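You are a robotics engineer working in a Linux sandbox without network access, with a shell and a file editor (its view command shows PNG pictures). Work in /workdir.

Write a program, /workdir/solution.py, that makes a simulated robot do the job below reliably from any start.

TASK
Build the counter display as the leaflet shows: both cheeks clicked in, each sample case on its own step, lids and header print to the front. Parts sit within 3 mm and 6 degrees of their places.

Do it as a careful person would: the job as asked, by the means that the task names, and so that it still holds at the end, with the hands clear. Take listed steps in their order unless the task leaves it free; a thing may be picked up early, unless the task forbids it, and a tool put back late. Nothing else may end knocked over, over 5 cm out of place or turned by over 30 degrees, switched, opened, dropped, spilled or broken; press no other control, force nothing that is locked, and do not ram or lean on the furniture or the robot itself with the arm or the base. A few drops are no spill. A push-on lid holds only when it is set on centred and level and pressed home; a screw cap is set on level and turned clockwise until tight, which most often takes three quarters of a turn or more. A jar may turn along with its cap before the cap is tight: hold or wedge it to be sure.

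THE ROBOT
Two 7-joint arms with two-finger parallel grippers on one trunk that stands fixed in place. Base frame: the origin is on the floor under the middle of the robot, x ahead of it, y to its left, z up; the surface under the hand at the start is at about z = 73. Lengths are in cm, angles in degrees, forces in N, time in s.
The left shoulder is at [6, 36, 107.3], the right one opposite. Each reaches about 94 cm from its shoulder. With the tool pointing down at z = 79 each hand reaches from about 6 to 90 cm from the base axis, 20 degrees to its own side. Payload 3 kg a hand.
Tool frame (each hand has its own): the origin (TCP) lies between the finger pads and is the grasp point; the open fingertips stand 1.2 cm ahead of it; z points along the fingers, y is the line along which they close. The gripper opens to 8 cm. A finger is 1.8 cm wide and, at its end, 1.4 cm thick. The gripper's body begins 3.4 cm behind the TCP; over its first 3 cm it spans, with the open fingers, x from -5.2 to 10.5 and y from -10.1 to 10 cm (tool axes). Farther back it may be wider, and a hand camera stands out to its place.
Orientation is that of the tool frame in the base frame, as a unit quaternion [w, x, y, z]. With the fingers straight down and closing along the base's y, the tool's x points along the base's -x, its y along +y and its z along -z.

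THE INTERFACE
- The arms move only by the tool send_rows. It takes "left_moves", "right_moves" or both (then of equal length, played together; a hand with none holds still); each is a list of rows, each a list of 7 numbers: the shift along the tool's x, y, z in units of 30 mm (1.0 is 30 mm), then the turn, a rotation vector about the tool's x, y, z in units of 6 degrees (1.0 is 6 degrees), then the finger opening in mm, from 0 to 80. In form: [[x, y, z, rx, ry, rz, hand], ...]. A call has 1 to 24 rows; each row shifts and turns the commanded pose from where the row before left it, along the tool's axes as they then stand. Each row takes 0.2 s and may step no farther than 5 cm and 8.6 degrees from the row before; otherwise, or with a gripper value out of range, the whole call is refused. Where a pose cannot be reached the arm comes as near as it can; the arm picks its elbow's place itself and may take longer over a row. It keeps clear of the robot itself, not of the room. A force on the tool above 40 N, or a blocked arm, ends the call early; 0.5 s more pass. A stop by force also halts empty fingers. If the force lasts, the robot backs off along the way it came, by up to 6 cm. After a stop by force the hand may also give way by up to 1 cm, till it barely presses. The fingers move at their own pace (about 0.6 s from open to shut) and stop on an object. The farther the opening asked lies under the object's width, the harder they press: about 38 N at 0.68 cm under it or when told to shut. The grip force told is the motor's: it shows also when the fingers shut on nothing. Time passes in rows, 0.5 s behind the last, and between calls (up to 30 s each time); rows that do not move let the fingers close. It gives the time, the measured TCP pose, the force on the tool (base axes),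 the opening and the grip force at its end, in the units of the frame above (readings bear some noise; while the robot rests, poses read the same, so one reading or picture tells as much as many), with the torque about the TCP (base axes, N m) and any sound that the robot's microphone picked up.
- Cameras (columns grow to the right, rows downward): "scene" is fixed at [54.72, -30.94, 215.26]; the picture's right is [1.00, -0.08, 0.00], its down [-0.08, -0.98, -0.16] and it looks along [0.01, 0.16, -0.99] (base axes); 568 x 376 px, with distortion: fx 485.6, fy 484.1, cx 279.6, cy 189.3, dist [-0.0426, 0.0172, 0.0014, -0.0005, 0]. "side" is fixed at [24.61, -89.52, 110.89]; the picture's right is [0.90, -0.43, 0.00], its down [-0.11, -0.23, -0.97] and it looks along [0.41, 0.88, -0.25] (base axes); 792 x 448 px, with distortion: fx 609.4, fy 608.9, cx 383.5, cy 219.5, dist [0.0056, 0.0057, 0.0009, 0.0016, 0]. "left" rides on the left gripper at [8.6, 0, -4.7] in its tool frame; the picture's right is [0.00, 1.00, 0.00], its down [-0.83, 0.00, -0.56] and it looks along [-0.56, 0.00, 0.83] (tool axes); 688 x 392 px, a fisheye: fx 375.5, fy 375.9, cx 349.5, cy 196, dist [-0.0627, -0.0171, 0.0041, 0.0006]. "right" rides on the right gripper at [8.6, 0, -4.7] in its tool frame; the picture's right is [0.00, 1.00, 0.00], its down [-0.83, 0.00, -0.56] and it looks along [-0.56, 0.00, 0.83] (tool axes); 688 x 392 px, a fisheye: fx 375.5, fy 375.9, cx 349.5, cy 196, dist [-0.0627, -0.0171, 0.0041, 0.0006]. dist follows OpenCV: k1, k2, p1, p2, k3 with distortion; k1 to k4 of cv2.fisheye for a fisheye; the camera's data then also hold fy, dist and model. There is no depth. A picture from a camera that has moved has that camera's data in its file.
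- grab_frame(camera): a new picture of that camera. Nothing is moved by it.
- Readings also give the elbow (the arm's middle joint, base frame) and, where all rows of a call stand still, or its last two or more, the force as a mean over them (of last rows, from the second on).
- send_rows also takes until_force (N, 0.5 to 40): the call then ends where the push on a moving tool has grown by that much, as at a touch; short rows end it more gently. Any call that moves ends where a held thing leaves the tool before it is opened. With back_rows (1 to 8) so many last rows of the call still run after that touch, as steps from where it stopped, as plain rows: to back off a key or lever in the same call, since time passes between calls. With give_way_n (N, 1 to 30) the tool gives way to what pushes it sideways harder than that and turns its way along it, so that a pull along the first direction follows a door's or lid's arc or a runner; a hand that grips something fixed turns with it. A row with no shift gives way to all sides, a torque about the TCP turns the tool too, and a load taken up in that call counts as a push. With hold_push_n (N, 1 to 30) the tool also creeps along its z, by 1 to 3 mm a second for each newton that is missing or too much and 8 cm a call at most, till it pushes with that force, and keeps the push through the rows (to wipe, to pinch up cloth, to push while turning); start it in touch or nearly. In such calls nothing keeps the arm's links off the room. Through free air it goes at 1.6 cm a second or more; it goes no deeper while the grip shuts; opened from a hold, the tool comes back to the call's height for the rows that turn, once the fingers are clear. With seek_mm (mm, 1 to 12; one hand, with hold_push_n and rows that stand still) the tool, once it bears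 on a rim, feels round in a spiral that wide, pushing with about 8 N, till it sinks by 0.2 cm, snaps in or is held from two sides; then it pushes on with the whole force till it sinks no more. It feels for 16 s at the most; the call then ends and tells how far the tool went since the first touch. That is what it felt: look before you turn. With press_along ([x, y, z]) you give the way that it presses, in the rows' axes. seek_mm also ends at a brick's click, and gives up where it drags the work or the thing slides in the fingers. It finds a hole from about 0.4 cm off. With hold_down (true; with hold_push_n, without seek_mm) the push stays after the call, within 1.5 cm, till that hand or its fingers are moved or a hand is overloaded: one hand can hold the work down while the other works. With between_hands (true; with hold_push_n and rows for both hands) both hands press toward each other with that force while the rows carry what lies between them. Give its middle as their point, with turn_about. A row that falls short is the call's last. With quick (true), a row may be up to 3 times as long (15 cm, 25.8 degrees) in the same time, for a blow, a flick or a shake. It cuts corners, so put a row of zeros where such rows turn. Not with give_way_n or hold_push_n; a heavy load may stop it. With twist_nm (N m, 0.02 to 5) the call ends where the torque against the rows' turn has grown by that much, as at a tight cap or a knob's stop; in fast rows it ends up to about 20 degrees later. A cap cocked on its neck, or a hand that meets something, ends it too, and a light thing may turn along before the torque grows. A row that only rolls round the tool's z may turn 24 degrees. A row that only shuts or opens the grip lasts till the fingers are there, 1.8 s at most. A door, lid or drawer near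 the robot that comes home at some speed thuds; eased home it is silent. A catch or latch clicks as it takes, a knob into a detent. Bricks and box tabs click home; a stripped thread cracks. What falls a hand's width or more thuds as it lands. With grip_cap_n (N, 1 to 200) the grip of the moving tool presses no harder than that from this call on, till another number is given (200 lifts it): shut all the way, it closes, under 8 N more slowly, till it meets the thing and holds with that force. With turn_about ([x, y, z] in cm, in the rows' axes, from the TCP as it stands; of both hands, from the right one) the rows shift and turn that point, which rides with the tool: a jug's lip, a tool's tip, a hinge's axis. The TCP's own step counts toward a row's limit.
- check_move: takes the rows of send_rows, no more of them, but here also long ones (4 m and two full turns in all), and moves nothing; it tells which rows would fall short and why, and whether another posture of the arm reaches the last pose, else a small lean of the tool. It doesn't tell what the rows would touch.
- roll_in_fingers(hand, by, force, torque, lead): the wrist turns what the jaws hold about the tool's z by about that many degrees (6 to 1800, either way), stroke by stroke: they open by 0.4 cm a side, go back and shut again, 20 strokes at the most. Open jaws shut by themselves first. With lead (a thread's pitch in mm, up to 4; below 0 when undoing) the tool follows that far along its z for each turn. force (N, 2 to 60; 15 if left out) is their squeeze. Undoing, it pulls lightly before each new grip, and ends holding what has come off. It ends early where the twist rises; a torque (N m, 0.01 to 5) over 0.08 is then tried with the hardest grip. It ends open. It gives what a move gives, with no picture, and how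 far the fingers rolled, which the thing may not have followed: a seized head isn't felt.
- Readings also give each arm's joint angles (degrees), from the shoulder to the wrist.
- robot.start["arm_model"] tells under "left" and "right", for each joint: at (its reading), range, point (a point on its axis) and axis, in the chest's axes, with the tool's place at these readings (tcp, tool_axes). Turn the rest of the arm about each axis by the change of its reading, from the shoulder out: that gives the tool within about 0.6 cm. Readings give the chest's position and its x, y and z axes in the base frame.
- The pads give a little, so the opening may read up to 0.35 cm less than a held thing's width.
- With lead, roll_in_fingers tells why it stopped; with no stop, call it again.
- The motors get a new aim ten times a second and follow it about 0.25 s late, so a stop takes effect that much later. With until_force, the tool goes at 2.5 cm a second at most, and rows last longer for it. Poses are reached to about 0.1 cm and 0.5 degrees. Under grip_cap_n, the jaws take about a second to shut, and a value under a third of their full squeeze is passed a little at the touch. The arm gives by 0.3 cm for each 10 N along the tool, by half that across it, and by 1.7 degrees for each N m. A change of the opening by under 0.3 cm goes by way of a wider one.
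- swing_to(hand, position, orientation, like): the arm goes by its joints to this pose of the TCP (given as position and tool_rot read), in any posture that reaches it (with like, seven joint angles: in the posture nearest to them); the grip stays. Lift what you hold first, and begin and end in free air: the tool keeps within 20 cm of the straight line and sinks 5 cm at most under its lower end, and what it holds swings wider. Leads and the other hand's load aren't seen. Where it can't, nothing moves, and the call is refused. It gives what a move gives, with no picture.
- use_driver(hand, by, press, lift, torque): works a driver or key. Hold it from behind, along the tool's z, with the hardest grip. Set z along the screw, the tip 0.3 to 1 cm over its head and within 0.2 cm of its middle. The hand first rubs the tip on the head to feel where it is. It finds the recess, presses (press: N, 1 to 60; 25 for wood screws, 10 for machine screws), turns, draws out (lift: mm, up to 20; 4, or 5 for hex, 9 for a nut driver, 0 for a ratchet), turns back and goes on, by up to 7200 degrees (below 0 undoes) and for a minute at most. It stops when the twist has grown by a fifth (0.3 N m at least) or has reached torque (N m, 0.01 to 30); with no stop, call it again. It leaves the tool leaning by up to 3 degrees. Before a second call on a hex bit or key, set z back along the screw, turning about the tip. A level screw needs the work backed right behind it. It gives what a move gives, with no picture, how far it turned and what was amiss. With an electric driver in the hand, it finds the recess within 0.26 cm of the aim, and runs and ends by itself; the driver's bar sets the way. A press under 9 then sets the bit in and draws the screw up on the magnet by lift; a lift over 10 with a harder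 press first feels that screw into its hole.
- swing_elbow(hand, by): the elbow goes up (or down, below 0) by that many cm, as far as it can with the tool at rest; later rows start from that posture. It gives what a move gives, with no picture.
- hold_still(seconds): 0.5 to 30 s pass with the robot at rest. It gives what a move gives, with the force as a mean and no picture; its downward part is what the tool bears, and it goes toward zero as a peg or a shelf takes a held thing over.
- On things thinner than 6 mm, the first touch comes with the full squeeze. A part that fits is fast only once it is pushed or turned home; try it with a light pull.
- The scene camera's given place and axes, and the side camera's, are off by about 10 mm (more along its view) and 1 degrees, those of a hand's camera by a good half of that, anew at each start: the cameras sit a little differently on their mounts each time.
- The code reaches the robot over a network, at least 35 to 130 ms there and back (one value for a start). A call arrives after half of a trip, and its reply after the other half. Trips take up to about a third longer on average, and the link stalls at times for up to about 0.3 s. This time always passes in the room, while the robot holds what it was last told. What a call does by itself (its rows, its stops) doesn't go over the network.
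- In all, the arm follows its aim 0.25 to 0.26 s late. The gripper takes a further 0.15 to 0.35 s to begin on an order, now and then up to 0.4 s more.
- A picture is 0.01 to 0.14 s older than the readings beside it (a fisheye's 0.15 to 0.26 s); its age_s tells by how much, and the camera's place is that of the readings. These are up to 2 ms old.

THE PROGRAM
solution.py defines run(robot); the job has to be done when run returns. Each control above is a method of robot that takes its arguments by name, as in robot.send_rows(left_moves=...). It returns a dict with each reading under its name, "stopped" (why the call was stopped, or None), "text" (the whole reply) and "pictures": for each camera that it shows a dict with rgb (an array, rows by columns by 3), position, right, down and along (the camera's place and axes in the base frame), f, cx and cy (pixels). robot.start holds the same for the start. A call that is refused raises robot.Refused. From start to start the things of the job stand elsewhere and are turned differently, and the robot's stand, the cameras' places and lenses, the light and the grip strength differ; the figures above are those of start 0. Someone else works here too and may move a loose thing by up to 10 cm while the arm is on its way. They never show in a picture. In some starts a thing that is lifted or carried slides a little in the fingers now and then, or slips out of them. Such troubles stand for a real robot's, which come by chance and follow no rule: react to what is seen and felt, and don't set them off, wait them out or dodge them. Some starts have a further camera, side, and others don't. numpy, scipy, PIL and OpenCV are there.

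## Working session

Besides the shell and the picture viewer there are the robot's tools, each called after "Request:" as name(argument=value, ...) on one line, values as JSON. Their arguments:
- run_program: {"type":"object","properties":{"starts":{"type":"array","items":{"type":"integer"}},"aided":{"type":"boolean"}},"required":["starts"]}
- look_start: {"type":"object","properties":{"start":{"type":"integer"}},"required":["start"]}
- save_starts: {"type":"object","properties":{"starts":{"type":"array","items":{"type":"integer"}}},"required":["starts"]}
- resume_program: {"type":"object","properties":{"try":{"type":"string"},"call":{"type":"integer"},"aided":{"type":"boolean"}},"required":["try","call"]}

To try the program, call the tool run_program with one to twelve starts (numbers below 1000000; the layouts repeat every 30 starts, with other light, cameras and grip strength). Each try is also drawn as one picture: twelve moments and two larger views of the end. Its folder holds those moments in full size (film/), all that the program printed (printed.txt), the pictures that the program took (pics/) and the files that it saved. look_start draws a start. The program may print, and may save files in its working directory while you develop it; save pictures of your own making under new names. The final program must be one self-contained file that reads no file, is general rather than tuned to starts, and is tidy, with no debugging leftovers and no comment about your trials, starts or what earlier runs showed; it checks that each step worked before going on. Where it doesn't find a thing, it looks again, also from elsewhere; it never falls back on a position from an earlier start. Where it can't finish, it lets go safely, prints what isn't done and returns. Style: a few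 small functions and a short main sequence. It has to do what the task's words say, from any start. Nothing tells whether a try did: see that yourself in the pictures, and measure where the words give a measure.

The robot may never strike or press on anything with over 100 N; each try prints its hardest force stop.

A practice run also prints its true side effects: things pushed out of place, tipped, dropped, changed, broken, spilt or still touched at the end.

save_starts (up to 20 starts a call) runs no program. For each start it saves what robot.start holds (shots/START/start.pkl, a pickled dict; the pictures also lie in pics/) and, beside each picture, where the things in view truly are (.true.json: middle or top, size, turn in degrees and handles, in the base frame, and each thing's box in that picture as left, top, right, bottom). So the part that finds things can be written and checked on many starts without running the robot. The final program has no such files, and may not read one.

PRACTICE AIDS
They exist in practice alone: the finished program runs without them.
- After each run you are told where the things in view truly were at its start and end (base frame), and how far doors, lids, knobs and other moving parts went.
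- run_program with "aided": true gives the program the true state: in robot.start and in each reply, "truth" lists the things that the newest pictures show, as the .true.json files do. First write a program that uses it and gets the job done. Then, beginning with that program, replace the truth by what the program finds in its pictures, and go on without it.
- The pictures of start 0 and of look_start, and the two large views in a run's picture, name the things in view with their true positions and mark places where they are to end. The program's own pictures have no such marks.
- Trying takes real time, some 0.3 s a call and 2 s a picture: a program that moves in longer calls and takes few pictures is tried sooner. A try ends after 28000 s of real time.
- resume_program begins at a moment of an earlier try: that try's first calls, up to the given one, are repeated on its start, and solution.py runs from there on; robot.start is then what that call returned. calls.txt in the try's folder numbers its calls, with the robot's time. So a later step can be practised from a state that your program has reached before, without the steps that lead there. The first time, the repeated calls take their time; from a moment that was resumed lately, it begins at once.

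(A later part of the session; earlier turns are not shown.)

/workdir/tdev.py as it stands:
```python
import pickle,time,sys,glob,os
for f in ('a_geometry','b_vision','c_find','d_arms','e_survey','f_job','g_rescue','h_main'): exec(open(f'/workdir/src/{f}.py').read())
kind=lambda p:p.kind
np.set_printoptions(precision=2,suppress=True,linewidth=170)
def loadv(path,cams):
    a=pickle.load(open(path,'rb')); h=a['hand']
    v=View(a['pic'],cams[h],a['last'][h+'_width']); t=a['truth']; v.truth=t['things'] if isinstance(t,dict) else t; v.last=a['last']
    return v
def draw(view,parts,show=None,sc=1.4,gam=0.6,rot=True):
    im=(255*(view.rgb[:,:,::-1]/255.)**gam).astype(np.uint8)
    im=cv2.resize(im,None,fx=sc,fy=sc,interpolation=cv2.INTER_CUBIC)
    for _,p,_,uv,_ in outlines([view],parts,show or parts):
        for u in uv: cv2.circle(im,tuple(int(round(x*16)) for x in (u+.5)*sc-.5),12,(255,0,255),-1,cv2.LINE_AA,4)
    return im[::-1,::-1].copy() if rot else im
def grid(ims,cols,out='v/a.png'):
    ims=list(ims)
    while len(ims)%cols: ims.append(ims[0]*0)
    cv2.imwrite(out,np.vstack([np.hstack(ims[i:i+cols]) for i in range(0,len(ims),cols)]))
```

Request:
run_program(starts=[1031,1032,1033,1035,1036,1037,1041,1046,1048,1050,1056,1057], aided=false)

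```text
start 1031: the program ran to its end; ended at 874 s after 595 calls; force stops 0; side effects: none; picture: runs/030_start1031/film.png
truly, at the start (base frame, cm): display lip middle [48.3, 28.0, 76.1], turned -90.0 degrees; display lip middle [52.9, 28.0, 76.1], turned -90.0 degrees; display lip middle [57.5, 28.0, 76.1], turned -90.0 degrees; display lip middle [62.1, 28.0, 76.1], turned -90.0 degrees; display lip middle [66.7, 28.0, 76.1], turned -90.0 degrees; black sample case middle [60.5, -27.5, 78.2], turned -88.0 degrees; red sample case middle [72.7, -27.9, 78.2], turned -92.0 degrees; yellow sample case middle [54.4, -27.2, 78.2], turned -88.0 degrees; green sample case middle [66.6, -27.4, 78.2], turned -92.0 degrees; blue sample case middle [48.3, -27.9, 78.2], turned -88.0 degrees; header card middle [72.1, 28.0, 81.8], turned -90.0 degrees; left cheek middle [61.8, 14.8, 82.0], turned -90.0 degrees; right cheek middle [61.8, -13.8, 82.0], turned -90.0 degrees; stepped display foot middle [62.8, 0.5, 79.1], turned -90.0 degrees; display kit board middle [60.8, 0.5, 74.8], turned -90.0 degrees
truly, at the end (base frame, cm): display lip middle [68.8, 0.8, 85.9], turned -90.0 degrees; display lip middle [64.7, 0.8, 83.9], turned -90.0 degrees; display lip middle [60.7, 0.8, 81.9], turned -90.0 degrees; display lip middle [56.7, 0.9, 79.9], turned -90.0 degrees; display lip middle [52.7, 0.9, 77.9], turned -90.0 degrees; black sample case middle [54.8, 0.9, 80.0], turned -90.0 degrees; red sample case middle [58.8, 0.8, 82.0], turned -90.0 degrees; yellow sample case middle [62.9, 0.8, 84.0], turned -91.0 degrees; green sample case middle [66.9, 0.8, 86.0], turned -90.0 degrees; blue sample case middle [70.8, 0.9, 88.0], turned -90.0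 degrees; header card middle [72.7, 0.8, 91.6], turned -90.0 degrees; left cheek middle [62.9, 7.6, 82.6], turned -90.0 degrees; right cheek middle [62.7, -6.0, 82.6], turned -90.0 degrees
t 871.3 pics 98 cpu 95 MB 413 | pic 98

start 1032: the program did not end by itself; ended at 543 s after 317 calls; force stops 0; side effects: none; picture: runs/030_start1032/film.png
truly, at the start (base frame, cm): display lip middle [53.3, 18.0, 76.1], turned -90.0 degrees; display lip middle [57.9, 18.0, 76.1], turned -90.0 degrees; display lip middle [62.5, 18.0, 76.1], turned -90.0 degrees; display lip middle [67.1, 18.0, 76.1], turned -90.0 degrees; display lip middle [71.7, 18.0, 76.1], turned -90.0 degrees; black sample case middle [65.5, -37.5, 78.2], turned -88.0 degrees; red sample case middle [77.7, -37.8, 78.2], turned -92.0 degrees; yellow sample case middle [59.4, -37.2, 78.2], turned -88.0 degrees; green sample case middle [71.6, -37.4, 78.2], turned -92.0 degrees; blue sample case middle [53.3, -37.9, 78.2], turned -88.0 degrees; header card middle [77.1, 18.0, 81.8], turned -90.0 degrees; left cheek middle [66.8, 4.8, 82.0], turned -90.0 degrees; right cheek middle [66.8, -23.8, 82.0], turned -90.0 degrees; stepped display foot middle [67.8, -9.5, 79.1], turned -90.0 degrees; display kit board middle [65.8, -9.5, 74.8], turned -90.0 degrees
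truly, at the end (base frame, cm): display lip middle [53.3, 18.0, 76.1], turned -90.0 degrees; display lip middle [57.9, 18.0, 76.1], turned -90.0 degrees; display lip middle [62.5, 18.0, 76.1], turned -90.0 degrees; display lip middle [67.1, 21.1, 76.1], turned -90.0 degrees; display lip middle [71.6, 21.2, 76.1], turned -90.0 degrees; black sample case middle [65.5, -37.5, 78.2], turned -88.0 degrees; red sample case middle [77.7, -37.8, 78.2], turned -92.0 degrees; yellow sample case middle [59.4, -37.2, 78.2], turned -88.0 degrees; green sample case middle [71.6, -37.4, 78.2], turned -92.0 degrees; blue sample case middle [53.3, -37.9, 78.2], turned -88.0 degrees; header card middle [77.2, 9.2, 81.8], turned -91.0 degrees; left cheek middle [68.0, 0.0, 82.6], turned -90.0 degrees; right cheek middle [68.1, -13.6, 82.6], turned -90.0 degrees; stepped display foot middle [68.1, -6.8, 79.1], turned -90.0 degrees; display kit board middle [65.8, -9.5, 74.8], turned -90.0 degrees; orange polishing cloth middle [106.6, 35.1, 75.1]
the right cheek slipped out of the right hand | pic 24
the fingers met something at the right cheek | pic 28
the fingers met something at the right cheek | pic 32
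the fingers missed the right cheek | pic 36
the fingers met something at the right cheek | pic 40
the fingers met something at the right cheek | pic 44

start 1033: the program ran to its end; ended at 856 s after 584 calls; force stops 0; side effects: none; picture: runs/030_start1033/film.png
truly, at the start (base frame, cm): display lip middle [43.3, 18.0, 76.1], turned -90.0 degrees; display lip middle [47.9, 18.0, 76.1], turned -90.0 degrees; display lip middle [52.5, 18.0, 76.1], turned -90.0 degrees; display lip middle [57.1, 18.0, 76.1], turned -90.0 degrees; display lip middle [61.7, 18.0, 76.1], turned -90.0 degrees; black sample case middle [55.5, -37.5, 78.2], turned -88.0 degrees; red sample case middle [67.7, -37.8, 78.2], turned -92.0 degrees; yellow sample case middle [49.4, -37.2, 78.2], turned -88.0 degrees; green sample case middle [61.6, -37.4, 78.2], turned -92.0 degrees; blue sample case middle [44.7, -36.4, 78.2], turned -97.0 degrees; header card middle [67.1, 18.0, 81.8], turned -90.0 degrees; left cheek middle [56.8, 4.8, 82.0], turned -90.0 degrees; right cheek middle [56.8, -23.8, 82.0], turned -90.0 degrees; stepped display foot middle [57.8, -9.5, 79.1], turned -90.0 degrees; display kit board middle [55.8, -9.5, 74.8], turned -90.0 degrees
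truly, at the end (base frame, cm): display lip middle [63.4, -9.2, 85.9], turned -90.0 degrees; display lip middle [59.4, -9.2, 83.9], turned -89.0 degrees; display lip middle [55.4, -9.2, 81.9], turned -90.0 degrees; display lip middle [51.4, -9.3, 79.9], turned -89.0 degrees; display lip middle [47.4, -9.3, 77.9], turned -90.0 degrees; black sample case middle [49.5, -9.3, 80.0], turned -90.0 degrees; red sample case middle [53.5, -9.4, 82.0], turned -89.0 degrees; yellow sample case middle [57.4, -9.3, 84.0], turned -90.0 degrees; green sample case middle [61.4, -9.2, 86.0], turned -89.0 degrees; blue sample case middle [65.3, -9.2, 88.0], turned -89.0 degrees; header card middle [67.4, -9.1, 91.6], turned -90.0 degrees; left cheek middle [57.4, -2.4, 82.6], turned -90.0 degrees; right cheek middle [57.5, -16.0, 82.6], turned -89.0 degrees; reject base with a missing corner middle [27.0, 61.0, 86.1], turned 98.0 degrees; open cardboard box middle [58.2, 80.7, 93.0], turned 0.0 degrees
the yellow case slipped out of the right hand | pic 69
t 852.1 pics 103 cpu 97 MB 416 | pic 103

start 1035: the program ran to its end; ended at 831 s after 560 calls; force stops 0; side effects: none; picture: runs/030_start1035/film.png
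truly, at the start (base frame, cm): display lip middle [38.3, 23.0, 76.1], turned -90.0 degrees; display lip middle [42.9, 23.0, 76.1], turned -90.0 degrees; display lip middle [47.5, 23.0, 76.1], turned -90.0 degrees; display lip middle [52.1, 23.0, 76.1], turned -90.0 degrees; display lip middle [56.7, 23.0, 76.1], turned -90.0 degrees; black sample case middle [50.5, -32.5, 78.2], turned -88.0 degrees; red sample case middle [62.7, -32.9, 78.2], turned -92.0 degrees; yellow sample case middle [44.4, -32.2, 78.2], turned -88.0 degrees; green sample case middle [56.6, -32.4, 78.2], turned -92.0 degrees; blue sample case middle [38.3, -32.9, 78.2], turned -88.0 degrees; header card middle [62.1, 23.0, 81.8], turned -90.0 degrees; left cheek middle [51.8, 9.8, 82.0], turned -90.0 degrees; right cheek middle [51.8, -18.8, 82.0], turned -90.0 degrees; stepped display foot middle [52.8, -4.5, 79.1], turned -90.0 degrees; display kit board middle [50.8, -4.5, 74.8], turned -90.0 degrees; leaflet middle [81.3, 8.0, 86.3], turned -90.0 degrees
truly, at the end (base frame, cm): display lip middle [58.4, -4.4, 85.9], turned -90.0 degrees; display lip middle [54.4, -4.4, 83.9], turned -90.0 degrees; display lip middle [50.4, -4.3, 81.9], turned -90.0 degrees; display lip middle [46.4, -4.4, 79.9], turned -90.0 degrees; display lip middle [42.4, -4.3, 77.9], turned -90.0 degrees; black sample case middle [44.5, -4.6, 80.0], turned -90.0 degrees; red sample case middle [48.5, -4.5, 82.0], turned -90.0 degrees; yellow sample case middle [52.5, -4.4, 84.0], turned -90.0 degrees; green sample case middle [56.5, -4.5, 86.0], turned -90.0 degrees; blue sample case middle [60.4, -4.6, 88.0], turned -90.0 degrees; header card middle [62.4, -4.4, 91.6], turned -90.0 degrees; left cheek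 middle [52.5, 2.4, 82.6], turned -90.0 degrees; right cheek middle [52.4, -11.2, 82.6], turned -90.0 degrees; reject base with a missing corner middle [22.0, 66.0, 86.1], turned 98.0 degrees
t 827.7 pics 92 cpu 85 MB 412 | pic 92

start 1036: the program ran to its end; ended at 755 s after 516 calls; force stops 0; side effects: none; picture: runs/030_start1036/film.png
truly, at the start (base frame, cm): display lip middle [53.3, 18.0, 76.1], turned -90.0 degrees; display lip middle [57.9, 18.0, 76.1], turned -90.0 degrees; display lip middle [62.5, 18.0, 76.1], turned -90.0 degrees; display lip middle [67.1, 18.0, 76.1], turned -90.0 degrees; display lip middle [71.7, 18.0, 76.1], turned -90.0 degrees; black sample case middle [65.4, -39.2, 78.2], turned -109.0 degrees; red sample case middle [77.7, -37.8, 78.2], turned -92.0 degrees; yellow sample case middle [59.4, -37.2, 78.2], turned -88.0 degrees; green sample case middle [71.6, -37.4, 78.2], turned -92.0 degrees; blue sample case middle [53.3, -37.9, 78.2], turned -88.0 degrees; header card middle [77.1, 18.0, 81.8], turned -90.0 degrees; left cheek middle [66.8, 4.8, 82.0], turned -90.0 degrees; right cheek middle [66.8, -23.8, 82.0], turned -90.0 degrees; stepped display foot middle [67.8, -9.5, 79.1], turned -90.0 degrees; display kit board middle [65.8, -9.5, 74.8], turned -90.0 degrees
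truly, at the end (base frame, cm): display lip middle [73.5, -9.3, 85.9], turned -90.0 degrees; display lip middle [69.5, -9.3, 83.9], turned -90.0 degrees; display lip middle [65.5, -9.3, 81.9], turned -90.0 degrees; display lip middle [61.5, -9.5, 79.9], turned -90.0 degrees; display lip middle [57.5, -9.4, 77.9], turned -90.0 degrees; black sample case middle [59.7, -9.5, 80.0], turned -90.0 degrees; red sample case middle [63.7, -9.5, 82.0], turned -89.0 degrees; yellow sample case middle [67.7, -9.4, 84.0], turned -89.0 degrees; green sample case middle [71.6, -9.3, 86.0], turned -90.0 degrees; blue sample case middle [75.6, -9.4, 88.0], turned -90.0 degrees; header card middle [77.6, -9.3, 91.6], turned -90.0 degrees; left cheek middle [67.6, -2.6, 82.6], turned -90.0 degrees; right cheek middle [67.6, -16.2, 82.6], turned -90.0 degrees; reject base with a missing corner middle [37.0, 61.0, 86.1], turned 98.0 degrees; ribbed case lid middle [22.0, 64.0, 86.4], turned -7.0 degrees; card case middle [22.0, 64.0, 86.1], turned -7.0 degrees
t 752.5 pics 90 cpu 86 MB 417 | pic 90

start 1037: the program ran to its end; ended at 804 s after 511 calls; force stops 0; side effects: none; picture: runs/030_start1037/film.png
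truly, at the start (base frame, cm): display lip middle [48.3, 28.0, 76.1], turned -90.0 degrees; display lip middle [52.9, 28.0, 76.1], turned -90.0 degrees; display lip middle [57.5, 28.0, 76.1], turned -90.0 degrees; display lip middle [62.1, 28.0, 76.1], turned -90.0 degrees; display lip middle [66.7, 28.0, 76.1], turned -90.0 degrees; black sample case middle [60.5, -27.5, 78.2], turned -88.0 degrees; red sample case middle [72.7, -27.8, 78.2], turned -92.0 degrees; yellow sample case middle [55.4, -28.4, 78.2], turned 90.0 degrees; green sample case middle [66.6, -27.4, 78.2], turned -92.0 degrees; blue sample case middle [48.3, -27.9, 78.2], turned -88.0 degrees; header card middle [72.1, 28.0, 81.8], turned -90.0 degrees; left cheek middle [61.8, 14.8, 82.0], turned -90.0 degrees; right cheek middle [61.8, -13.8, 82.0], turned -90.0 degrees; stepped display foot middle [62.8, 0.5, 79.1], turned -90.0 degrees; display kit board middle [60.8, 0.5, 74.8], turned -90.0 degrees
truly, at the end (base frame, cm): display lip middle [68.5, 0.8, 85.9], turned -90.0 degrees; display lip middle [64.6, 0.9, 83.9], turned -90.0 degrees; display lip middle [60.6, 0.9, 81.9], turned -90.0 degrees; display lip middle [56.5, 0.9, 79.9], turned -90.0 degrees; display lip middle [52.6, 0.9, 77.9], turned -90.0 degrees; black sample case middle [54.6, 0.8, 80.0], turned -90.0 degrees; red sample case middle [58.7, 0.8, 82.0], turned -90.0 degrees; yellow sample case middle [62.7, 0.6, 84.0], turned -91.0 degrees; green sample case middle [66.6, 0.7, 86.0], turned -91.0 degrees; blue sample case middle [70.6, 0.8, 88.0], turned -90.0 degrees; header card middle [72.6, 0.8, 91.6], turned -90.0 degrees; left cheek middle [62.6, 7.6, 82.6], turned -90.0 degrees; right cheek middle [62.6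, -6.0, 82.6], turned -90.0 degrees; reject base with a missing corner middle [32.0, 71.0, 86.1], turned 98.0 degrees
t 799.4 pics 88 cpu 87 MB 411 | pic 88

start 1041: the program ran to its end; ended at 907 s after 614 calls; force stops 0; side effects: none; picture: runs/030_start1041/film.png
truly, at the start (base frame, cm): display lip middle [58.3, 23.0, 76.1], turned -90.0 degrees; display lip middle [62.9, 23.0, 76.1], turned -90.0 degrees; display lip middle [67.5, 23.0, 76.1], turned -90.0 degrees; display lip middle [72.1, 23.0, 76.1], turned -90.0 degrees; display lip middle [76.7, 23.0, 76.1], turned -90.0 degrees; black sample case middle [70.5, -32.5, 78.2], turned -88.0 degrees; red sample case middle [82.7, -32.9, 78.2], turned -92.0 degrees; yellow sample case middle [64.4, -32.2, 78.2], turned -88.0 degrees; green sample case middle [76.6, -32.4, 78.2], turned -92.0 degrees; blue sample case middle [58.3, -32.9, 78.2], turned -88.0 degrees; header card middle [82.1, 23.0, 81.8], turned -90.0 degrees; left cheek middle [71.8, 9.8, 82.0], turned -90.0 degrees; right cheek middle [71.8, -18.8, 82.0], turned -90.0 degrees; stepped display foot middle [72.8, -4.5, 79.1], turned -90.0 degrees; display kit board middle [70.8, -4.5, 74.8], turned -90.0 degrees
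truly, at the end (base frame, cm): display lip middle [78.6, -4.1, 85.9], turned -91.0 degrees; display lip middle [74.6, -4.0, 83.9], turned -90.0 degrees; display lip middle [70.6, -4.1, 81.9], turned -91.0 degrees; display lip middle [66.6, -4.0, 79.9], turned -90.0 degrees; display lip middle [62.6, -4.0, 77.9], turned -90.0 degrees; black sample case middle [64.7, -3.9, 80.0], turned -90.0 degrees; red sample case middle [68.7, -4.1, 82.0], turned -91.0 degrees; yellow sample case middle [72.7, -4.1, 84.0], turned -91.0 degrees; green sample case middle [76.6, -4.1, 86.0], turned -89.0 degrees; blue sample case middle [80.7, -4.2, 88.0], turned -91.0 degrees; header card middle [82.6, -4.1, 91.6], turned -91.0 degrees; left cheek middle [72.7, 2.7, 82.6], turned -91.0 degrees; right cheek middle [72.6, -10.9, 82.6], turned -90.0 degrees; reject base with a missing corner middle [42.0, 66.0, 86.1], turned 98.0 degrees
the right hand does not reach far enough | pic 78
the right hand does not reach far enough | pic 79
t 904.4 pics 102 cpu 90 MB 416 | pic 102

start 1046: the program ran to its end; ended at 880 s after 583 calls; force stops 0; side effects: none; picture: runs/030_start1046/film.png
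truly, at the start (base frame, cm): display lip middle [53.3, 18.0, 76.1], turned -90.0 degrees; display lip middle [57.9, 18.0, 76.1], turned -90.0 degrees; display lip middle [62.5, 18.0, 76.1], turned -90.0 degrees; display lip middle [67.1, 18.0, 76.1], turned -90.0 degrees; display lip middle [71.7, 18.0, 76.1], turned -90.0 degrees; black sample case middle [65.5, -37.5, 78.2], turned -88.0 degrees; red sample case middle [77.7, -37.8, 78.2], turned -92.0 degrees; yellow sample case middle [59.4, -37.2, 78.2], turned -88.0 degrees; green sample case middle [70.0, -40.9, 78.2], turned -94.0 degrees; blue sample case middle [53.3, -37.9, 78.2], turned -88.0 degrees; header card middle [77.1, 18.0, 81.8], turned -90.0 degrees; left cheek middle [66.8, 4.8, 82.0], turned -90.0 degrees; right cheek middle [66.8, -23.8, 82.0], turned -90.0 degrees; stepped display foot middle [67.8, -9.5, 79.1], turned -90.0 degrees; display kit board middle [65.8, -9.5, 74.8], turned -90.0 degrees
truly, at the end (base frame, cm): display lip middle [73.7, -9.2, 85.9], turned -90.0 degrees; display lip middle [69.6, -9.1, 83.9], turned -90.0 degrees; display lip middle [65.6, -9.1, 81.9], turned -90.0 degrees; display lip middle [61.6, -9.1, 79.9], turned -90.0 degrees; display lip middle [57.6, -9.1, 77.9], turned -90.0 degrees; black sample case middle [59.7, -9.2, 80.0], turned -91.0 degrees; red sample case middle [63.8, -9.0, 82.0], turned -90.0 degrees; yellow sample case middle [67.7, -9.0, 84.0], turned -90.0 degrees; green sample case middle [71.7, -9.2, 86.0], turned -90.0 degrees; blue sample case middle [75.7, -9.1, 88.0], turned -90.0 degrees; header card middle [77.6, -9.1, 91.6], turned -90.0 degrees; left cheek middle [67.8, -2.4, 82.6], turned -90.0 degrees; right cheek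 middle [67.7, -16.0, 82.6], turned -90.0 degrees
t 877.6 pics 98 cpu 92 MB 416 | pic 98

start 1048: the program ran to its end; ended at 775 s after 536 calls; force stops 0; side effects: none; picture: runs/030_start1048/film.png
truly, at the start (base frame, cm): display lip middle [58.3, 33.0, 76.1], turned -90.0 degrees; display lip middle [62.9, 33.0, 76.1], turned -90.0 degrees; display lip middle [67.5, 33.0, 76.1], turned -90.0 degrees; display lip middle [72.1, 33.0, 76.1], turned -90.0 degrees; display lip middle [76.7, 33.0, 76.1], turned -90.0 degrees; black sample case middle [70.5, -22.5, 78.2], turned -88.0 degrees; red sample case middle [82.7, -22.8, 78.2], turned -92.0 degrees; yellow sample case middle [64.4, -22.2, 78.2], turned -88.0 degrees; green sample case middle [76.6, -22.4, 78.2], turned -92.0 degrees; blue sample case middle [58.3, -22.9, 78.2], turned -88.0 degrees; header card middle [82.1, 33.0, 81.8], turned -90.0 degrees; left cheek middle [71.8, 19.8, 82.0], turned -90.0 degrees; right cheek middle [71.8, -8.8, 82.0], turned -90.0 degrees; stepped display foot middle [72.8, 5.5, 79.1], turned -90.0 degrees; display kit board middle [70.8, 5.5, 74.8], turned -90.0 degrees
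truly, at the end (base frame, cm): display lip middle [78.8, 5.8, 85.9], turned -90.0 degrees; display lip middle [74.7, 5.8, 83.9], turned -90.0 degrees; display lip middle [70.8, 5.8, 81.9], turned -90.0 degrees; display lip middle [66.7, 5.8, 79.9], turned -90.0 degrees; display lip middle [62.7, 5.8, 77.9], turned -90.0 degrees; black sample case middle [64.7, 5.8, 80.0], turned -90.0 degrees; red sample case middle [68.7, 5.7, 82.0], turned -90.0 degrees; yellow sample case middle [72.8, 5.7, 84.0], turned -90.0 degrees; green sample case middle [76.8, 5.8, 86.0], turned -90.0 degrees; blue sample case middle [80.9, 5.7, 88.0], turned -90.0 degrees; header card middle [82.7, 5.8, 91.6], turned -90.0 degrees; left cheek middle [72.8, 12.6, 82.6], turned -90.0 degrees; right cheek middle [72.8, -1.0, 82.6], turned -90.0 degrees; reject base with a missing corner middle [42.0, 76.0, 86.1], turned 98.0 degrees
t 772.1 pics 92 cpu 89 MB 408 | pic 92

start 1050: the program ran to its end; ended at 922 s after 624 calls; force stops 0; side effects: none; picture: runs/030_start1050/film.png
truly, at the start (base frame, cm): display lip middle [53.3, 18.0, 76.1], turned -90.0 degrees; display lip middle [57.9, 18.0, 76.1], turned -90.0 degrees; display lip middle [62.5, 18.0, 76.1], turned -90.0 degrees; display lip middle [67.1, 18.0, 76.1], turned -90.0 degrees; display lip middle [71.7, 18.0, 76.1], turned -90.0 degrees; black sample case middle [65.5, -37.5, 78.2], turned -88.0 degrees; red sample case middle [77.7, -37.8, 78.2], turned -92.0 degrees; yellow sample case middle [59.4, -37.2, 78.2], turned -88.0 degrees; green sample case middle [71.6, -37.4, 78.2], turned -92.0 degrees; blue sample case middle [51.7, -39.6, 78.2], turned -116.0 degrees; header card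 middle [77.1, 18.0, 81.8], turned -90.0 degrees; left cheek middle [66.8, 4.8, 82.0], turned -90.0 degrees; right cheek middle [66.8, -23.8, 82.0], turned -90.0 degrees; stepped display foot middle [67.8, -9.5, 79.1], turned -90.0 degrees; display kit board middle [65.8, -9.5, 74.8], turned -90.0 degrees
truly, at the end (base frame, cm): display lip middle [73.6, -9.2, 85.9], turned -90.0 degrees; display lip middle [69.6, -9.2, 83.9], turned -90.0 degrees; display lip middle [65.6, -9.2, 81.9], turned -90.0 degrees; display lip middle [61.6, -9.3, 79.9], turned -90.0 degrees; display lip middle [57.6, -9.2, 77.9], turned -90.0 degrees; black sample case middle [59.6, -9.4, 80.0], turned -89.0 degrees; red sample case middle [63.6, -9.3, 82.0], turned -90.0 degrees; yellow sample case middle [67.6, -9.1, 84.0], turned -90.0 degrees; green sample case middle [71.7, -9.3, 86.0], turned -89.0 degrees; blue sample case middle [75.6, -9.3, 88.0], turned -89.0 degrees; header card middle [77.6, -9.2, 91.6], turned -90.0 degrees; left cheek middle [67.7, -2.5, 82.6], turned -90.0 degrees; right cheek middle [67.6, -16.1, 82.6], turned -90.0 degrees; reject base with a missing corner middle [37.0, 61.0, 86.1], turned 98.0 degrees; ribbed case lid middle [22.0, 64.0, 86.4], turned -7.0 degrees
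t 918.9 pics 104 cpu 107 MB 415 | pic 104

start 1056: the program ran to its end; ended at 871 s after 525 calls; force stops 0; side effects: none; picture: runs/030_start1056/film.png
truly, at the start (base frame, cm): display lip middle [58.3, 23.0, 76.1], turned -90.0 degrees; display lip middle [62.9, 23.0, 76.1], turned -90.0 degrees; display lip middle [67.5, 23.0, 76.1], turned -90.0 degrees; display lip middle [72.1, 23.0, 76.1], turned -90.0 degrees; display lip middle [76.7, 23.0, 76.1], turned -90.0 degrees; black sample case middle [70.5, -32.5, 78.2], turned -88.0 degrees; red sample case middle [82.7, -32.8, 78.2], turned -92.0 degrees; yellow sample case middle [64.4, -32.2, 78.2], turned -88.0 degrees; green sample case middle [76.6, -32.4, 78.2], turned -92.0 degrees; blue sample case middle [58.3, -32.9, 78.2], turned -88.0 degrees; header card middle [82.1, 23.0, 81.8], turned -90.0 degrees; left cheek middle [71.8, 9.8, 82.0], turned -90.0 degrees; right cheek middle [71.8, -18.8, 82.0], turned -90.0 degrees; stepped display foot middle [72.8, -4.5, 79.1], turned -90.0 degrees; display kit board middle [70.8, -4.5, 74.8], turned -90.0 degrees
truly, at the end (base frame, cm): display lip middle [78.6, -4.4, 85.9], turned -90.0 degrees; display lip middle [74.6, -4.4, 83.9], turned -90.0 degrees; display lip middle [70.6, -4.3, 81.9], turned -90.0 degrees; display lip middle [66.5, -4.3, 79.9], turned -90.0 degrees; display lip middle [62.6, -4.4, 77.9], turned -90.0 degrees; black sample case middle [64.6, -4.3, 80.0], turned -90.0 degrees; red sample case middle [68.6, -4.4, 82.0], turned -90.0 degrees; yellow sample case middle [72.7, -4.4, 84.0], turned -90.0 degrees; green sample case middle [76.6, -4.3, 86.0], turned -90.0 degrees; blue sample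 case middle [80.5, -4.6, 88.0], turned -90.0 degrees; header card middle [82.5, -4.5, 91.6], turned -90.0 degrees; left cheek middle [72.6, 2.4, 82.6], turned -91.0 degrees; right cheek middle [72.5, -11.2, 82.6], turned -90.0 degrees; reject base with a missing corner middle [42.0, 66.0, 86.1], turned 98.0 degrees; ribbed case lid middle [27.0, 69.0, 86.4], turned -7.0 degrees; card case middle [27.0, 69.0, 86.1], turned -7.0 degrees
t 868.1 pics 90 cpu 90 MB 413 | pic 90

start 1057: the program ran to its end; ended at 999 s after 622 calls; force stops 0; side effects: none; picture: runs/030_start1057/film.png
truly, at the start (base frame, cm): display lip middle [58.3, 18.0, 76.1], turned -90.0 degrees; display lip middle [62.9, 18.0, 76.1], turned -90.0 degrees; display lip middle [67.5, 18.0, 76.1], turned -90.0 degrees; display lip middle [72.1, 18.0, 76.1], turned -90.0 degrees; display lip middle [76.7, 18.0, 76.1], turned -90.0 degrees; black sample case middle [70.5, -37.5, 78.2], turned -88.0 degrees; red sample case middle [82.7, -37.9, 78.2], turned -92.0 degrees; yellow sample case middle [65.3, -38.8, 78.2], turned 95.0 degrees; green sample case middle [76.6, -37.4, 78.2], turned -92.0 degrees; blue sample case middle [57.7, -36.3, 78.2], turned -76.0 degrees; header card middle [82.1, 18.0, 81.8], turned -90.0 degrees; left cheek middle [71.8, 4.8, 82.0], turned -90.0 degrees; right cheek middle [71.8, -23.8, 82.0], turned -90.0 degrees; stepped display foot middle [72.8, -9.5, 79.1], turned -90.0 degrees; display kit board middle [70.8, -9.5, 74.8], turned -90.0 degrees
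truly, at the end (base frame, cm): display lip middle [78.7, -9.2, 85.9], turned -91.0 degrees; display lip middle [74.7, -9.0, 83.9], turned -91.0 degrees; display lip middle [70.7, -8.9, 81.9], turned -91.0 degrees; display lip middle [66.7, -8.9, 79.9], turned -91.0 degrees; display lip middle [62.7, -8.8, 77.9], turned -91.0 degrees; black sample case middle [64.9, -8.8, 80.0], turned -91.0 degrees; red sample case middle [68.8, -8.8, 82.0], turned -92.0 degrees; yellow sample case middle [72.9, -8.9, 84.0], turned -91.0 degrees; green sample case middle [76.8, -9.1, 86.0], turned -92.0 degrees; blue sample case middle [80.7, -9.1, 88.0], turned -92.0 degrees; header card middle [82.8, -9.1, 91.6], turned -91.0 degrees; left cheek middle [72.9, -2.2, 82.6], turned -91.0 degrees; right cheek middle [72.6, -15.8, 82.6], turned -91.0 degrees; reject base with a missing corner middle [42.0, 61.0, 86.1], turned 98.0 degrees
t 995.4 pics 100 cpu 99 MB 410 | pic 100
```

```bash
cd /workdir; ls runs/030_start1032 | grep -v '^p[0-9]' | tr '\n' ' '; cat runs/030_start1032/printed.txt | tail -5; tail -4 runs/030_start1032/calls.txt; tail -6 runs/030_start1032/log.txt | cut -c1-220; ls -la --time-style=full-iso runs/030_start1032 | tail -8; for r in 029_start1001 029_start1016 029_start1018 030_start1032 030_start1031; do du -sm runs/$r; done; free -m; dmesg 2>/dev/null | tail -5
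```

```text
calls.txt film film.png log.txt pics printed.txt solution.py the fingers met something at the right cheek | pic 28
the fingers met something at the right cheek | pic 32
the fingers missed the right cheek | pic 36
the fingers met something at the right cheek | pic 40
the fingers met something at the right cheek | pic 44
314 539.2 s send_rows
315 540.3 s hold_still
316 540.4 s grab_frame
317 543.0 s send_rows
    l pick 2  [71.64 21.19 80.62] e [ 0.01  0.    0.13 -0.08  0.08  0.  ] F [0.3, 0.0, 0.2] [-0.02, 0.03, 0.0] w 2.15 t 539.2 
pic 63 left pick t 540.3
  fit pick white lip [63] moved [-0.01 -0.   -0.    0.   -0.07  0.28] err None sup [0.81]
  search white lip moved [ 0. -0.  0. -0.  0.  0.]
  fit pick white lip [63] moved [-0.01 -0.   -0.    0.   -0.07  0.28] err None sup [0.81]
TRACK pick white lip moved [-0.01 -0.   -0.    0.   -0.07  0.28] err None sup 0.81
-rw-r--r--   1 agent agent  814691 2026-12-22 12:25:39.107056504 +0000 p059.pkl
-rw-r--r--   1 agent agent  814702 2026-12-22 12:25:58.574883029 +0000 p060.pkl
-rw-r--r--   1 agent agent  814696 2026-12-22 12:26:08.539723130 +0000 p061.pkl
-rw-r--r--   1 agent agent  814701 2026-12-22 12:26:34.453510457 +0000 p062.pkl
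-rw-r--r--   1 agent agent  814689 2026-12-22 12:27:14.093508676 +0000 p063.pkl
drwxr-xr-x   2 agent agent    4096 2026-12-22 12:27:13.633946700 +0000 pics
-rw-r--r--   1 agent agent     315 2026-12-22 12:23:04.689519877 +0000 printed.txt
-rw-r--r--   1 agent agent   82868 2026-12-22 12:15:14.753866994 +0000 solution.py
54	runs/029_start1001
54	runs/029_start1016
57	runs/029_start1018
77	runs/030_start1032
117	runs/030_start1031
               total        used        free      shared  buff/cache   available
Mem:            3984         368        2895          13         953        3615
Swap:              0           0           0
```

View /workdir/runs/030_start1032/film.png

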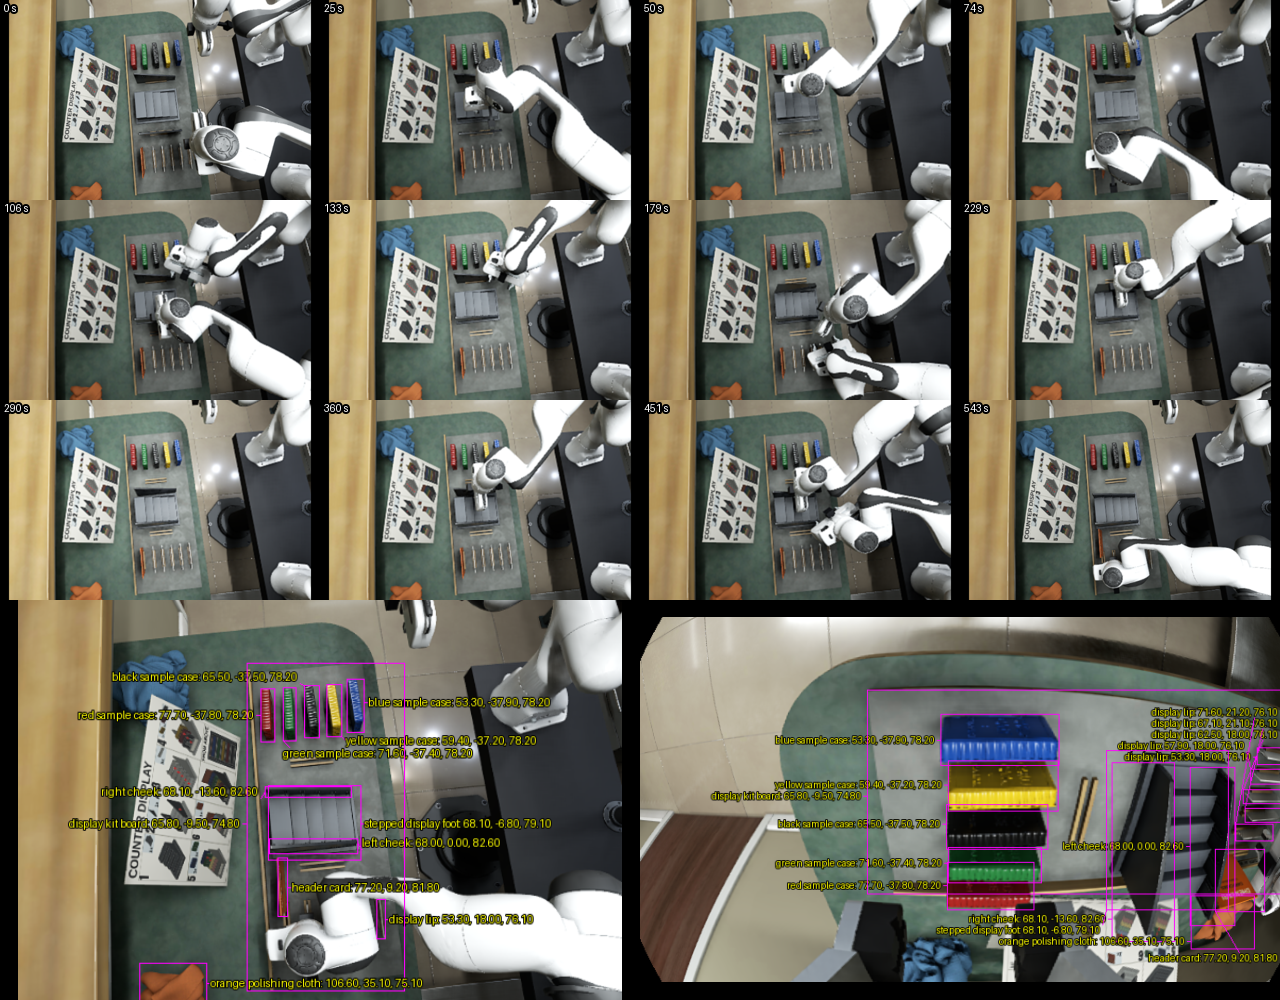

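```bash
cd /workdir && python show.py 030_start1032 3 0.9 26p 27p 31p 35p 39p 43p 47p 49p 51p
```

```text
(no output)
```

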